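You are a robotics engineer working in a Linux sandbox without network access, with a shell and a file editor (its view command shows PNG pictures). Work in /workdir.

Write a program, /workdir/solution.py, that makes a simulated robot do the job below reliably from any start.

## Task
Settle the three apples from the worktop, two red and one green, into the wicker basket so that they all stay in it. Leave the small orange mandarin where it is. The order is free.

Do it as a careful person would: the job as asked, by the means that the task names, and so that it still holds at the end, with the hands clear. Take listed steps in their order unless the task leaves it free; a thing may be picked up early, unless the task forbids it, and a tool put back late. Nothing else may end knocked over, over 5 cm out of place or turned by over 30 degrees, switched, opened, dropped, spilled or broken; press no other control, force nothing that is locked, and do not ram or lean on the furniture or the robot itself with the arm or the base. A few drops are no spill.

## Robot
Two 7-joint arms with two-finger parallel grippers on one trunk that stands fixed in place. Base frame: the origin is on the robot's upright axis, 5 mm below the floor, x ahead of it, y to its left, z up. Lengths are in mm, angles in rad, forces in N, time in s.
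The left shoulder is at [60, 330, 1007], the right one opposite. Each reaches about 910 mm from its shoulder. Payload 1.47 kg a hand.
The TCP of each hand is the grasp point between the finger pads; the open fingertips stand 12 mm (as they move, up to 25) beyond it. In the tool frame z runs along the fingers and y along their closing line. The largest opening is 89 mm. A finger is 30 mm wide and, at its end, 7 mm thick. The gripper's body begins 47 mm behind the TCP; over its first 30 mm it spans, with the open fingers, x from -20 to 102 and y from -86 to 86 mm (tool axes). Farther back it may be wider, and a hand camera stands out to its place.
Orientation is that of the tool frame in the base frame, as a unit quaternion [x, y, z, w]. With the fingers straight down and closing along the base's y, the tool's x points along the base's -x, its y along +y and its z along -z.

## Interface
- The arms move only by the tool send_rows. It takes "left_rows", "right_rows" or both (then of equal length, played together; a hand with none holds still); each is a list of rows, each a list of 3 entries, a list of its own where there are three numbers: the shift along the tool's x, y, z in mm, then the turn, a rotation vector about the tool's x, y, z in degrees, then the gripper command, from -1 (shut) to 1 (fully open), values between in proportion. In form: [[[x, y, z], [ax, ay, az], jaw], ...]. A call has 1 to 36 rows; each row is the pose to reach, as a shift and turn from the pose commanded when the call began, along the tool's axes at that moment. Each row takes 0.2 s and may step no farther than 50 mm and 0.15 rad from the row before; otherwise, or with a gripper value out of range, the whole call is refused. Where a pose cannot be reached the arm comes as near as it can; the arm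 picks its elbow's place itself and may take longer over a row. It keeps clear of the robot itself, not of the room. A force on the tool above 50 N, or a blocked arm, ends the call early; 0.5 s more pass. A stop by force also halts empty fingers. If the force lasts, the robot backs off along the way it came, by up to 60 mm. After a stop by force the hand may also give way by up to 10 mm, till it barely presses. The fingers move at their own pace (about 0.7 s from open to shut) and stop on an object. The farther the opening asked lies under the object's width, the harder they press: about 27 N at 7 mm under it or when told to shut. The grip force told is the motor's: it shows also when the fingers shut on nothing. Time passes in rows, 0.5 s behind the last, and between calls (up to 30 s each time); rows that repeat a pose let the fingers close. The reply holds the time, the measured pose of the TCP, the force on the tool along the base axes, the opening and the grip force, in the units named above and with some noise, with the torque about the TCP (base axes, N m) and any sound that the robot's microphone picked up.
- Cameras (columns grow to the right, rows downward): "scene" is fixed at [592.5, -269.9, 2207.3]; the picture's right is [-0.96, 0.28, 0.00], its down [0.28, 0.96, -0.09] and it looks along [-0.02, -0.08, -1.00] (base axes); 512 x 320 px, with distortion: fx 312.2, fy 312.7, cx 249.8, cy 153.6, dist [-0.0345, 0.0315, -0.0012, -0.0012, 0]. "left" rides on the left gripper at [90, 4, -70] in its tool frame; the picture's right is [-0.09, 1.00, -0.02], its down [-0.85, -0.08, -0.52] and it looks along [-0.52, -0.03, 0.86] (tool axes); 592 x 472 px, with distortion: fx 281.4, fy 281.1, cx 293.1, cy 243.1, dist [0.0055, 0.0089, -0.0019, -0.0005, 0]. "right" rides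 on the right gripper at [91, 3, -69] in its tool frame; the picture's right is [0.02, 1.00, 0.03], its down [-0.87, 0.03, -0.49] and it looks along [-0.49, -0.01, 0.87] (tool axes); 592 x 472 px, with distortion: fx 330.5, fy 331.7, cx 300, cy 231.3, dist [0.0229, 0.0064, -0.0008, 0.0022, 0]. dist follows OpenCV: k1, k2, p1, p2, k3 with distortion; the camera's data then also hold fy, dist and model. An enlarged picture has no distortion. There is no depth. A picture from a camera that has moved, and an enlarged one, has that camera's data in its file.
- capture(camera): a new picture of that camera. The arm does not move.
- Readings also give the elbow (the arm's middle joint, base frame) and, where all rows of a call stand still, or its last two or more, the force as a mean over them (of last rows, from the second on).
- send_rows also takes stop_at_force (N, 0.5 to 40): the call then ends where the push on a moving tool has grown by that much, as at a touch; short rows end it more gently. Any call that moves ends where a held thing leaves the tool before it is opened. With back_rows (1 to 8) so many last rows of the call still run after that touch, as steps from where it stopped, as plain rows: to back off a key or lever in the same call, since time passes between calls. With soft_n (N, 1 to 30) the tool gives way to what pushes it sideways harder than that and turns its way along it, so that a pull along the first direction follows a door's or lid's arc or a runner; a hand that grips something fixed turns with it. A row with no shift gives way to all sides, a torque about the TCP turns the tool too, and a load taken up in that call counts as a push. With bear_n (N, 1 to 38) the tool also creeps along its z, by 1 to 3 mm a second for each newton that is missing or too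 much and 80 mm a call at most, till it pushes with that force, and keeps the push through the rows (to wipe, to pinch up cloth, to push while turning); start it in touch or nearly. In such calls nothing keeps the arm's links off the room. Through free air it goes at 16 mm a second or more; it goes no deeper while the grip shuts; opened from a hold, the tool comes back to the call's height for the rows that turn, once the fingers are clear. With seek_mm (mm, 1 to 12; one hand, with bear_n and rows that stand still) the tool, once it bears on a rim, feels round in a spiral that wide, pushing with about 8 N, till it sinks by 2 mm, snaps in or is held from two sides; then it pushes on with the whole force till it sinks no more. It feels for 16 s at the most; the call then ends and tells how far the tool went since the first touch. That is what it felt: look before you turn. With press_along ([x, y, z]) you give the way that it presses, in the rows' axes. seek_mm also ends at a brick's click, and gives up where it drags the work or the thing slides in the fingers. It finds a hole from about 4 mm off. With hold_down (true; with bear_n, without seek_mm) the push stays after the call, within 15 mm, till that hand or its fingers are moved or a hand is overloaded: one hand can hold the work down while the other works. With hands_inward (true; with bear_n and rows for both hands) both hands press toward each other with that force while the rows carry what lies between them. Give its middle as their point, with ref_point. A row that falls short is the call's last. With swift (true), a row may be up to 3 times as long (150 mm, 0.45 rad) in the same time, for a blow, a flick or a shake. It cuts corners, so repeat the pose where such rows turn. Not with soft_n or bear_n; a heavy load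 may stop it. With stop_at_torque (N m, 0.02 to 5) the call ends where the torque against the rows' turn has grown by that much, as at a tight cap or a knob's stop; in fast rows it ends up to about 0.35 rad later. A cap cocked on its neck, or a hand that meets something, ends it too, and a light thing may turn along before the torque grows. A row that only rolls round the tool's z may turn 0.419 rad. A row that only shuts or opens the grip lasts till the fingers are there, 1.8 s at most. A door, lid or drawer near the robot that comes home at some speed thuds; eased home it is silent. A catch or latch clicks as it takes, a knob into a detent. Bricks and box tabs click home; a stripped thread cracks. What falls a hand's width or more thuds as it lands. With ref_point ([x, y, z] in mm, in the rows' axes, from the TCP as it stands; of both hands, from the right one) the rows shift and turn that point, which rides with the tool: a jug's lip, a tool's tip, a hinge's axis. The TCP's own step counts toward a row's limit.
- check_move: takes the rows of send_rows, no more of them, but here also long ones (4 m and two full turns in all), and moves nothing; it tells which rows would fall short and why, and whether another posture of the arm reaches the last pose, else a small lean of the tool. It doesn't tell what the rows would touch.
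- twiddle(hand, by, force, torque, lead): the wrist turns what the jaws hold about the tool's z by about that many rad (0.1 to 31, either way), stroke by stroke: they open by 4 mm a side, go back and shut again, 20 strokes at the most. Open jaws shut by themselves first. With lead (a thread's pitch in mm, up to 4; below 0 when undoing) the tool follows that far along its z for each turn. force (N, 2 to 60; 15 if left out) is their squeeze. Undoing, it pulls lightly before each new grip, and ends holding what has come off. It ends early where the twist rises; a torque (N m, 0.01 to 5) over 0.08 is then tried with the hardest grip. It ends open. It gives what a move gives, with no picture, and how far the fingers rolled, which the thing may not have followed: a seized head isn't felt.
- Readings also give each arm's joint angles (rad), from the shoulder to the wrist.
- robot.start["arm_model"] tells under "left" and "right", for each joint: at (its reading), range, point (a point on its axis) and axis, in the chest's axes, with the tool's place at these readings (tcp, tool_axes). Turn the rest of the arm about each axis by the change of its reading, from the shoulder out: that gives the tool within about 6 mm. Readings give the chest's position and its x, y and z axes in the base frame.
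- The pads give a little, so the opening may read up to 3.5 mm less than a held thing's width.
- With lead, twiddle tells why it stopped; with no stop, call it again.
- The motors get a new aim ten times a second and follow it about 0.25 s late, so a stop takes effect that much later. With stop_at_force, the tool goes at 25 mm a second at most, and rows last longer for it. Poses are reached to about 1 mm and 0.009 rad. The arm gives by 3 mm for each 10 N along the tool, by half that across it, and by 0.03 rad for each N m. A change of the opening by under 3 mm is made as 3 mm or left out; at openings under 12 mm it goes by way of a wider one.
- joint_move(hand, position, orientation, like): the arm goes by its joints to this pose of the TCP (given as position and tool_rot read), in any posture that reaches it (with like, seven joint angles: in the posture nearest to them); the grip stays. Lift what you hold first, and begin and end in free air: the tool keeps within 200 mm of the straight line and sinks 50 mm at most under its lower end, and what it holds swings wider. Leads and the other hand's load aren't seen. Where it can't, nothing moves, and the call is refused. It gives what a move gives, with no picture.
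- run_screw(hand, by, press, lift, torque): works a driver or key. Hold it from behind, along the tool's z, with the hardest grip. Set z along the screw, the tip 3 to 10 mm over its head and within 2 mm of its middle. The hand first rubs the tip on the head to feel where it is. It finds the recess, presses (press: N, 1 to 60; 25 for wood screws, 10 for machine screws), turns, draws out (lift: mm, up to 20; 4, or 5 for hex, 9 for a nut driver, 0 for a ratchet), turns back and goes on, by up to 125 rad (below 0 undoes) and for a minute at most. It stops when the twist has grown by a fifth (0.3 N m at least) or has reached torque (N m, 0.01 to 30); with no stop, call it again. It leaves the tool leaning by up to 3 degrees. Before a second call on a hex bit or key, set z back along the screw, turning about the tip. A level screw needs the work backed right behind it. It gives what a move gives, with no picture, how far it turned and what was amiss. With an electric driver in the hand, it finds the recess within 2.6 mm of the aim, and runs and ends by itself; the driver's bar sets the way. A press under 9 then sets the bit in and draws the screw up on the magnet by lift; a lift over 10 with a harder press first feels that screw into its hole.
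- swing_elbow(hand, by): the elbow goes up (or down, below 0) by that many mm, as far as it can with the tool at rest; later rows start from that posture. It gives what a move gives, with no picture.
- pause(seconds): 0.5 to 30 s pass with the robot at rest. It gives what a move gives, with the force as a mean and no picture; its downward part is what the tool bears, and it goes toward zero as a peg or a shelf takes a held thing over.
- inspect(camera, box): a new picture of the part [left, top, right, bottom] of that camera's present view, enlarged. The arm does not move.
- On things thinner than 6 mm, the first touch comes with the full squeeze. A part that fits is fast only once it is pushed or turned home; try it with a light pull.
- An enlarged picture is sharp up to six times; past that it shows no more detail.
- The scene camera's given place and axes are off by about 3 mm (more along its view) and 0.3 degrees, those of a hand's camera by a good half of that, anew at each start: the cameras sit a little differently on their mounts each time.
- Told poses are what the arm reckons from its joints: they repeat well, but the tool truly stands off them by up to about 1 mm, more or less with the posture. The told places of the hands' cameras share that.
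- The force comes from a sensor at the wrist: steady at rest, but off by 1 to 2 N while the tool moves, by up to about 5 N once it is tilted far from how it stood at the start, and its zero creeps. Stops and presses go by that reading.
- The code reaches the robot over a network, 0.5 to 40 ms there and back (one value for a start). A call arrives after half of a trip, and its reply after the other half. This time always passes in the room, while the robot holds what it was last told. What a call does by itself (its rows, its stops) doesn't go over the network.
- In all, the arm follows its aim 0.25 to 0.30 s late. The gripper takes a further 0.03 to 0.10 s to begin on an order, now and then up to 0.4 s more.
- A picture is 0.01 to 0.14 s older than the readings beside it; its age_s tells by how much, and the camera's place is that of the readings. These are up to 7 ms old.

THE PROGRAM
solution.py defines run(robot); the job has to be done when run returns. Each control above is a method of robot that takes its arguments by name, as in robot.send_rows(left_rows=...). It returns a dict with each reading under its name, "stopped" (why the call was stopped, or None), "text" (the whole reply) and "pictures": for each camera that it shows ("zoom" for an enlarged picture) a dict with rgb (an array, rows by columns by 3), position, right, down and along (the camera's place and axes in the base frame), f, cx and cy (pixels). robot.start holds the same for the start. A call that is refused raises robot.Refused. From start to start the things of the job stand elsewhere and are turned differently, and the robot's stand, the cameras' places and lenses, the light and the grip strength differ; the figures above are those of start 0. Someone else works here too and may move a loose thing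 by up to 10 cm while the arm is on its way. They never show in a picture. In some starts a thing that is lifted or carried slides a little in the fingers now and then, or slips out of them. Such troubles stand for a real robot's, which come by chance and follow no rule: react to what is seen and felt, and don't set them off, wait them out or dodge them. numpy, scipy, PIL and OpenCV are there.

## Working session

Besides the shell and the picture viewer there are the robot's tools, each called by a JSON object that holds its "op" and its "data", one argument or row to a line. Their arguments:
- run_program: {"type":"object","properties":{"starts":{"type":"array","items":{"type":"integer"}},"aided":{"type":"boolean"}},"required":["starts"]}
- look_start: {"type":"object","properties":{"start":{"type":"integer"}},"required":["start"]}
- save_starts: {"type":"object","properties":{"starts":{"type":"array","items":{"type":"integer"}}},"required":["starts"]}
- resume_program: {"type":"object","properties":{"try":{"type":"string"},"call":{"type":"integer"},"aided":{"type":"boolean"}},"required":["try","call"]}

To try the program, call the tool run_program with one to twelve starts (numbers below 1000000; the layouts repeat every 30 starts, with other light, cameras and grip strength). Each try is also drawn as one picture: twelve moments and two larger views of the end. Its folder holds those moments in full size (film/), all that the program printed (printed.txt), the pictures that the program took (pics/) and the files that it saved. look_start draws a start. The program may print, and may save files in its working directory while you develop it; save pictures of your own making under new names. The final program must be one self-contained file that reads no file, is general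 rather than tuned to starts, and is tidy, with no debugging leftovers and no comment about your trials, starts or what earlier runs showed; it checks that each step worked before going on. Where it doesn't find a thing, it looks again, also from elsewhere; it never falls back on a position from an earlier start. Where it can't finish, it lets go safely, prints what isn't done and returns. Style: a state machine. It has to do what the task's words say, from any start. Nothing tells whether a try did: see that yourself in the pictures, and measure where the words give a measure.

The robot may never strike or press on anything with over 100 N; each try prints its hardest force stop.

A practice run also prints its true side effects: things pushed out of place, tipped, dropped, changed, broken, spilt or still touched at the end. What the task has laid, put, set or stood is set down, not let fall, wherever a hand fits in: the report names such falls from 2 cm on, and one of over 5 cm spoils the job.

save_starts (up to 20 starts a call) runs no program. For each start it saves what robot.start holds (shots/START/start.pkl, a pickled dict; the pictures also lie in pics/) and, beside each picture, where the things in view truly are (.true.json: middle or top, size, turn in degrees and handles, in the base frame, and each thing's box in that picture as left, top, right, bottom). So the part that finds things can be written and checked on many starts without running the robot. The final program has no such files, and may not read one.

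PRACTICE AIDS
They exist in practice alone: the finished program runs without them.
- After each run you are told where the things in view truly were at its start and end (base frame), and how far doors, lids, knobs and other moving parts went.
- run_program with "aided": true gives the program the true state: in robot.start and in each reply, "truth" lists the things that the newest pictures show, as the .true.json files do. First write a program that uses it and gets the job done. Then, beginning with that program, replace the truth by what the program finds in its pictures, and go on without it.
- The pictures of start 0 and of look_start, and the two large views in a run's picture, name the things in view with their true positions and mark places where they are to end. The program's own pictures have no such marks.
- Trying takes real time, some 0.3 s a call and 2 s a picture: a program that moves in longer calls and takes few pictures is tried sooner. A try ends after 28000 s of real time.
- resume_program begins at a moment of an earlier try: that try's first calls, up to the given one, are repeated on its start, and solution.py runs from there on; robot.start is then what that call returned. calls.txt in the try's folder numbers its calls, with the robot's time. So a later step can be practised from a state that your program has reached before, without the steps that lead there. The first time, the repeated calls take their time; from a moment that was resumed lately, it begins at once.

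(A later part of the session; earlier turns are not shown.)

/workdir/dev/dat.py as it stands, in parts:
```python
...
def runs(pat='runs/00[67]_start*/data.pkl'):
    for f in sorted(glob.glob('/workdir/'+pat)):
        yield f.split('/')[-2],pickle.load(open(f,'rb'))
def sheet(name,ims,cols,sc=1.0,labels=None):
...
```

```bash
cd /workdir/dev && cat aided.py tplan.py dat.py tfruit.py tbask.py
```

```text
import pickle,builtins
LOG=open('log.txt','w')
def print(*a): builtins.print(*a,file=LOG,flush=True)
class V:
    def sees_past(s,p): return np.ones(p.shape[:-1],bool)
def run(robot):
    arm,left=Arm(robot,'right'),Arm(robot,'left'); data=[]
    def log(tag,ok=None):
        r=arm.reading; w,f=arm_shape(arm.pose)
        print(f"{r['t']:.1f}",tag,ok,arm.pose.place.round(),'w',r['right_width'],'F',r['right_contact_force'],'J',np.round(r['right_joint angles'],2).tolist(),'model',round(np.linalg.norm(w-SHOULDER)),round(float(np.arccos(f@arm.pose.axes[:,2])),2),(r['stopped'] or '')[:110])
    def look(tag):
        r=robot.capture(camera='right'); p=r['pictures']['right']
        data.append(dict(tag=tag,pic=p,truth=r['truth'],place=arm.pose.place,axes=arm.pose.axes,opening=arm.opening,holding=arm.holding))
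        return r['truth']
    def bask(T):
        b=[t for t in T if t['name']=='wicker basket'][0];sc=b['size'][0]/335;yw=np.radians(b['yaw']);z=b['foot_top_z'][0]
        return Basket(b['centre'][0]-6*np.sin(yw),b['centre'][1]+6*np.cos(yw),z+143*sc,yw,sc,(1,))
    def fruit(T): return [Fruit('red' if t['name']=='apple' else 'orange',np.array(t['centre'])) for t in T if t['name'] in('apple','mandarin')]
    B=bask(robot.start['truth']); room=Room(B.foot[2],B,fruit(robot.start['truth']))
    def travel(goal,tag):
        ok=arm.follow(room.route(arm.pose,goal,arm.holding),30 if arm.holding else 42); log(tag,ok); r=arm.reading; arm.raise_elbow()
        if r is not arm.reading: log('elbow %s %s'%(r['right_elbow'],arm.reading['right_elbow']))
        return ok
    left.follow([Pose(np.array([260,330,left.pose.place[2]]),left.pose.axes)])
    arm.reposture(hand_pose([370,-330,1230],25)); log('ready')
    try:
      for sw in (-25,25):
        travel(room.viewpoint(B.foot+100*UP,sw),'bview'); look('basket')
      for n in range(7):
        F=fruit(robot.capture(camera='scene')['truth'])
        travel(room.viewpoint(np.array([540,-180,room.worktop+32])),'survey'); F+=fruit(look('survey'))
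        travel(room.viewpoint(np.array([720,-100,room.worktop+32])),'survey'); F+=fruit(look('survey'))
        G=[]
        for f in F[::-1]:
            if all(np.linalg.norm(f.centre-g.centre)>20 for g in G): G.append(f)
        out=[f for f in G if f.colour=='red' and not room.basket.holds(f.centre) and f.centre[2]>800]
        if not out: break
        a=min(out,key=lambda f:np.linalg.norm(f.centre-SHOULDER)); room.fruit=[f for f in G if f is not a]
        for k in range(3):
            g=room.grasp(a.centre,[V()]); travel(g.backed(STAND_OFF),'standoff')
            b=min([f for f in fruit(look('standoff')) if f.colour=='red'],key=lambda f:np.linalg.norm(f.centre-a.centre))
            d=np.linalg.norm(a.centre-b.centre); a=b
            if d<3: break
            print('MOVED',d); room.fruit=[f for f in room.fruit if np.linalg.norm(f.centre-a.centre)>20]
        log('down',arm.feel_to(g)); look('around'); arm.set_opening(0); log('closed')
        stem=g.axes.T@UP
        log('lift',arm.follow([g.shifted(20*UP),g.backed(STAND_OFF)],25))
        if arm.holding: travel(room.viewpoint(room.basket.foot+100*UP,holding=True),'carry')
        if arm.holding:
            T=look('held'); room.basket=bask(T)
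            print('in hand',[((f.centre-arm.pose.place)@arm.pose.axes).round() for f in fruit(T) if np.linalg.norm(f.centre-arm.pose.place)<60])
            room.fruit=[f for f in fruit(T) if room.basket.holds(f.centre)]
            en,e=room.set_down(stem,len(out)-1); print('spot',room.basket.to_local(e.place).round(),e.place.round())
            travel(en,'entry')
        if arm.holding:
            ok=arm.feel_to(en.towards(e,[0.93])[0]); log('lower',ok)
            if ok: log('touch',arm.feel_to(en.towards(e,[1.08])[0],2))
            here=arm.pose
            arm.set_opening(arm.opening+10); log('open')
            log('out',arm.follow([en],20))
        arm.set_opening(FULL_OPENING)
        travel(room.viewpoint(room.basket.foot+100*UP),'bview'); T=look('verify'); room.basket=bask(T)
        print([(t['name'],t['centre'],t['tilt']) for t in T if t['name'] in('apple','wicker basket')])
      print(robot.check_move(right_rows=[[[0,0,900],[0,0,0],1]]))
    finally:
      pickle.dump(data,open('data.pkl','wb'))
import json,time
exec(open('p0_head.py').read()+open('p1_things.py').read()+open('p3_plan.py').read())
def truth(s):
    th={}
    for c in ['scene','left','right']:
        for t in json.load(open(f'/workdir/shots/{s}/pics/000_{c}.true.json'))['things']: th[(t['name'],tuple(t['centre']))]=t
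    return list(th.values())
class V:
    def sees_past(s,p): return np.ones(p.shape[:-1],bool)
def desc(p):
    z=p.axes[:,2];return f"lean {np.degrees(np.arccos(-z[2])):.0f} head {np.degrees(np.arctan2(p.axes[1,0],p.axes[0,0])):.0f}"
def info(r,p,hold):
    h=p.to_base(HAND[:,:3]);w,f=arm_shape(p)
    return f"clr {(r.thing_distance(h)-HAND[:,3]).min():.0f}"+(f"/{(r.thing_distance(p.place)-38).min():.0f}" if hold else f" cup {(r.cupboard_distance(h)-HAND[:,3]).min():.0f}")+f" reach {np.linalg.norm(w-SHOULDER,axis=-1).max():.0f} j6 {np.degrees(np.arccos((f*p.axes[...,2]).sum(-1))).min():.0f}"
for s in range(20):
    T=truth(s);b=[t for t in T if t['name']=='wicker basket'][0];sc=b['size'][0]/335;yw=np.radians(b['yaw']);z=b['foot_top_z'][0]
    B=Basket(b['centre'][0]-6*np.sin(yw),b['centre'][1]+6*np.cos(yw),z+143*sc,yw,sc,(1,))
    ap=sorted([Fruit('red',np.array(t['centre'])) for t in T if t['name']=='apple'],key=lambda f:np.linalg.norm(f.centre-SHOULDER))
    ot=[Fruit('orange',np.array(t['centre'])) for t in T if t['name']=='mandarin'];ins=[]
    for i,a in enumerate(ap):
        r=Room(z,B,ap[i+1:]+ot+ins);t0=time.time()
        g=r.grasp(a.centre,[V()]);t1=time.time()
        if g is None: print(s,'NO GRASP',a.centre);continue
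        vp=r.viewpoint(B.foot+100*UP,holding=True)
        w=r.route(g.backed(110),vp,True);t2=time.time()
        wc=max(r.travel_cost(p.towards(q,np.linspace(0,1,30)),True).max() for p,q in zip([g.backed(110)]+w,w))
        sd=r.set_down(g.axes.T@UP,2-i);t3=time.time()
        if sd is None: print(s,'NO PLACE');continue
        sh=np.linspace(0,1,30)
        print(s,a.centre[:2],desc(g),info(r,g.towards(g.backed(110),sh),0),'| via',len(w)-1,round(wc),'|',B.to_local(sd[1].place)[:2].round(),desc(sd[1]),info(r,sd[0].towards(sd[1],sh),1),f'{t1-t0:.1f} {t2-t1:.1f} {t3-t2:.1f}')
        ins.append(Fruit('red',sd[1].place))
import pickle,glob,numpy as np
from PIL import Image, ImageDraw
def runs(pat='runs/00[67]_start*/data.pkl'):
    for f in sorted(glob.glob('/workdir/'+pat)):
        yield f.split('/')[-2],pickle.load(open(f,'rb'))
def sheet(name,ims,cols,sc=1.0,labels=None):
    ims=[Image.fromarray(np.ascontiguousarray(i)).convert('RGB') for i in ims]
    ims=[i.resize((int(i.width*sc),int(i.height*sc)),Image.LANCZOS) for i in ims]
    w=max(i.width for i in ims);h=max(i.height for i in ims)
    W=Image.new('RGB',(w*cols,h*((len(ims)+cols-1)//cols)))
    for k,i in enumerate(ims):
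        if labels:
            d=ImageDraw.Draw(i); s=labels[k]; d.rectangle([0,0,6*len(s),11],fill=0); d.text((0,0),s,fill=(255,255,0))
        W.paste(i,(w*(k%cols),h*(k//cols)))
    W.save('/workdir/pics/'+name+'.png')
import sys,time
from dat import *
from scipy.ndimage import map_coordinates
exec(''.join(open(f).read() for f in('p0_head.py','p1_things.py','p2_see.py','p3_plan.py')))
def blind(d):
    S=HAND[HAND[:,2]>-70].copy(); S[:,3]+=4
    if d['holding']: S[:,1]-=np.sign(S[:,1])*(88.8-d['opening'])/2; S=np.vstack([S,[0,0,0,44]])
    return np.c_[Pose(d['place'],d['axes']).to_base(S[:,:3]),S[:,3]]
if __name__=='__main__':
  R=[];ims=[];lab=[]
  for n,D in runs():
    w=white_of(D[0]['pic']); top=[t for t in D[0]['truth'] if t['name']=='wicker basket'][0]['foot_top_z'][0]
    for i,d in enumerate(D):
        if d['tag'] in('around','landed'): continue
        t0=time.time();v=View(d['pic'],w,blind(d)); F=v.fruit(top);dt=time.time()-t0
        T=[t for t in d['truth'] if t['name'] in('apple','mandarin') and t['centre'][2]<top+80]
        for f in F:
            m=[t for t in T if f.distance(t['centre'])<25 and (t['name']=='mandarin')==(f.colour=='orange')]
            R.append((bool(m),n,i,d['tag'],f,(f.centre-m[0]['centre']) if m else None,m and m[0]))
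        for t in T:
            c=np.array(t['centre']); vis=np.isfinite(v.shows('red',c+np.c_[circle(24)*t['size'][0]*.55,np.zeros(24)])).mean()
            if vis>0.55 and not any(f.distance(c)<25 and (t['name']=='mandarin')==(f.colour=='orange') for f in F): print('MISS',n,i,d['tag'],t['name'],c,round(vis,2))
  print(dt)
  for col in RADIUS:
    G=[r for r in R if r[0] and r[4].colour==col]; print(col,len(G))
    for k in G[0][4].dbg: print('   ',k,np.percentile([r[4].dbg[k] for r in G],[0,2,10,50,90,98,100]).round(3))
    print('   R/size',np.percentile([r[4].sightings[0].spread*np.linalg.norm(r[6]['centre']-r[4].sightings[0].origin)/np.mean(r[6]['size'][:2])*72 for r in G],[0,10,50,90,100]).round(1))
    for tag in('survey','standoff','held','verify'):
        E=np.array([r[5] for r in G if r[3]==tag])
        if len(E): print('   ',tag,E.mean(0).round(1),E.std(0).round(1),np.abs(E).max(0).round(1))
  for r in sorted([r for r in R if not r[0]],key=lambda r:-r[4].dbg['round']-r[4].dbg['fill'])[:40]: print('FALSE',r[1:4],r[4].colour,r[4].centre.round(),{k:round(float(x),2) for k,x in r[4].dbg.items()})
  DD=dict(runs())
  G=sorted([r for r in R if r[0] and r[4].colour!='orange'],key=lambda r:r[4].dbg['round'])[:16]+sorted([r for r in R if r[0] and r[4].colour!='orange'],key=lambda r:-np.linalg.norm(r[5]))[:16]+[r for r in R if r[0] and r[3]=='standoff' and r[4].colour=='red'][:16]
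  import geo
  for r in G:
    c=DD[r[1]][r[2]]['pic']; c={k:(np.array(v,float) if isinstance(v,list) else v) for k,v in c.items()}; s=r[4].sightings[0]
    a=unit(np.cross(c['down'],s.bearing));b=np.cross(s.bearing,a); g=np.linspace(-1.6,1.6,200)*np.tan(np.arcsin(s.spread))
    uv=geo.proj(c,s.origin+s.bearing+g[None,:,None]*a+g[:,None,None]*b).reshape(200,200,2).astype(np.float32)
    im=cv2.remap(c['rgb'],uv,None,cv2.INTER_LINEAR)
    for p in circle(30): cv2.circle(im,tuple(np.int32(np.rint(99.5+62.2*p))),1,(0,255,255),-1)
    t=unit(r[6]['centre']-s.origin); cv2.circle(im,(int(100+t@a/g[-1]*100),int(100+t@b/g[-1]*100)),2,(255,255,255),-1);cv2.circle(im,(100,100),2,(0,255,255),-1)
    ims.append(im);lab.append('%s %d %.2f %s'%(r[1][9:],r[2],r[4].dbg['round'],r[5].round().astype(int)))
  sheet('a',ims,8,1,lab)
from tfruit import *
def bask(T):
    b=[t for t in T if t['name']=='wicker basket'][0];sc=b['size'][0]/335;yw=np.radians(b['yaw']);z=b['foot_top_z'][0]
    return Basket(b['centre'][0]-6*np.sin(yw),b['centre'][1]+6*np.cos(yw),yw,z+143*sc,sc,(1,))
def err(b,T):
    if b is None: return None
    return '%s loc %s yaw %.1f rim %.1f sc %.3f %s'%((b.foot-T.foot).round(1),T.to_local(b.foot)[:2].round(1),(np.degrees(b.yaw-T.yaw)+90)%180-90,b.rim_z-T.rim_z,b.scale-T.scale,np.array(getattr(b,'dbg',0)))
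if __name__=='__main__':
  for n,D in runs():
    w=white_of(D[0]['pic']); T=bask(D[0]['truth']); V=[View(d['pic'],w,blind(d)) for d in D[:2]]
    t0=time.time(); G=V[0].basket_guesses(910); b=fit_basket(V,G[0]); print(n,len(G),err(G[0],T),'\n   two',err(b,T),'\n   one',err(fit_basket(V[:1],G[0]),T),round(time.time()-t0,2))
    print('   handle',round(np.cos(b.yaw-T.yaw)),[[np.round([np.nansum(v.shows('beige',b.handle(s))),np.isfinite(v.shows('beige',b.handle(s))).sum()],1).tolist() for v in V] for s in(1,-1)])
    for d in D:
        if d['tag'] in('held','entry'):
            v=View(d['pic'],w,blind(d)); print('     ',d['tag'],err(fit_basket([v],b,True),bask(d['truth'])))
    for d in D[2:4]:
        v=View(d['pic'],w,blind(d)); print('      survey',[err(fit_basket([v],g),T) for g in v.basket_guesses(910)])
```

```bash
cd /workdir && ls runs | tail -30; ls pics; cat dev/mont.py dev/geo.py; python3 - <<'E'
import sys; sys.path.insert(0,'dev')
from dat import *
D=dict(runs())
d=D['007_start8']
sheet('a',[x['pic']['rgb'] for x in d[:12]],4,0.75,[x['tag'] for x in d[:12]])
E
```

```text
002_start2
003_start0
004_start1
005_start0
005_start13
005_start6
006_start0
006_start13
006_start6
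007_start11
007_start2
007_start3
007_start4
007_start8
007_start9
008_start3
009_start9
010_start8
011_start9
012_start9
013_start9
014_start1
014_start5
a.png
b.png
m0.png
m1.png
r0.png
r1.png
import sys
from PIL import Image, ImageDraw
out,cols,sc=sys.argv[1],int(sys.argv[2]),float(sys.argv[3]); fs=sys.argv[4:]
ims=[Image.open(f).convert('RGB') for f in fs]
ims=[i.resize((int(i.width*sc),int(i.height*sc)),Image.LANCZOS) for i in ims]
w=max(i.width for i in ims);h=max(i.height for i in ims)
W=Image.new('RGB',(w*cols,h*((len(ims)+cols-1)//cols)))
for k,(i,f) in enumerate(zip(ims,fs)):
    d=ImageDraw.Draw(i); s=f.replace('runs/','').replace('/pics','').replace('.png',''); d.rectangle([0,0,6*len(s),11],fill=0); d.text((0,0),s,fill=(255,255,0))
    W.paste(i,(w*(k%cols),h*(k//cols)))
W.save('/workdir/pics/'+out+'.png')
import numpy as np, cv2, json
from PIL import Image
def load(f):
    f=f.replace('.png','')
    c=json.load(open(f+'.json')); c={k:(np.array(v,float) if isinstance(v,list) else v) for k,v in c.items()}
    c['rgb']=np.array(Image.open(f+'.png').convert('RGB')); return c
def K(c): return np.array([[c['f'],0,c['cx']],[0,c.get('fy',c['f']),c['cy']],[0,0,1.]])
def D(c): return np.array(c.get('dist',np.zeros(5)),float)
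def A(c): return np.array([c['right'],c['down'],c['along']])
def ray(c,uv):
    n=cv2.undistortPoints(np.array(uv,float).reshape(-1,1,2),K(c),D(c)).reshape(-1,2)
    d=np.c_[n,np.ones(len(n))]@A(c); return d/np.linalg.norm(d,axis=1)[:,None]
def proj(c,P):
    q=(np.array(P,float).reshape(-1,3)-c['position'])@A(c).T
    return cv2.projectPoints(q,np.zeros(3),np.zeros(3),K(c),D(c))[0].reshape(-1,2)
def plane(c,uv,z,ax=2):
    d=ray(c,uv); return c['position']+d*((z-c['position'][ax])/d[:,ax])[:,None]
def tri(*obs):
    M=np.zeros((3,3));b=np.zeros(3)
    for c,uv in obs:
        d=ray(c,uv)[0];P=np.eye(3)-np.outer(d,d);M+=P;b+=P@c['position']
    p=np.linalg.solve(M,b)
    return p.round(1),[round(float(np.linalg.norm(proj(c,p)[0]-uv)),1) for c,uv in obs]
```

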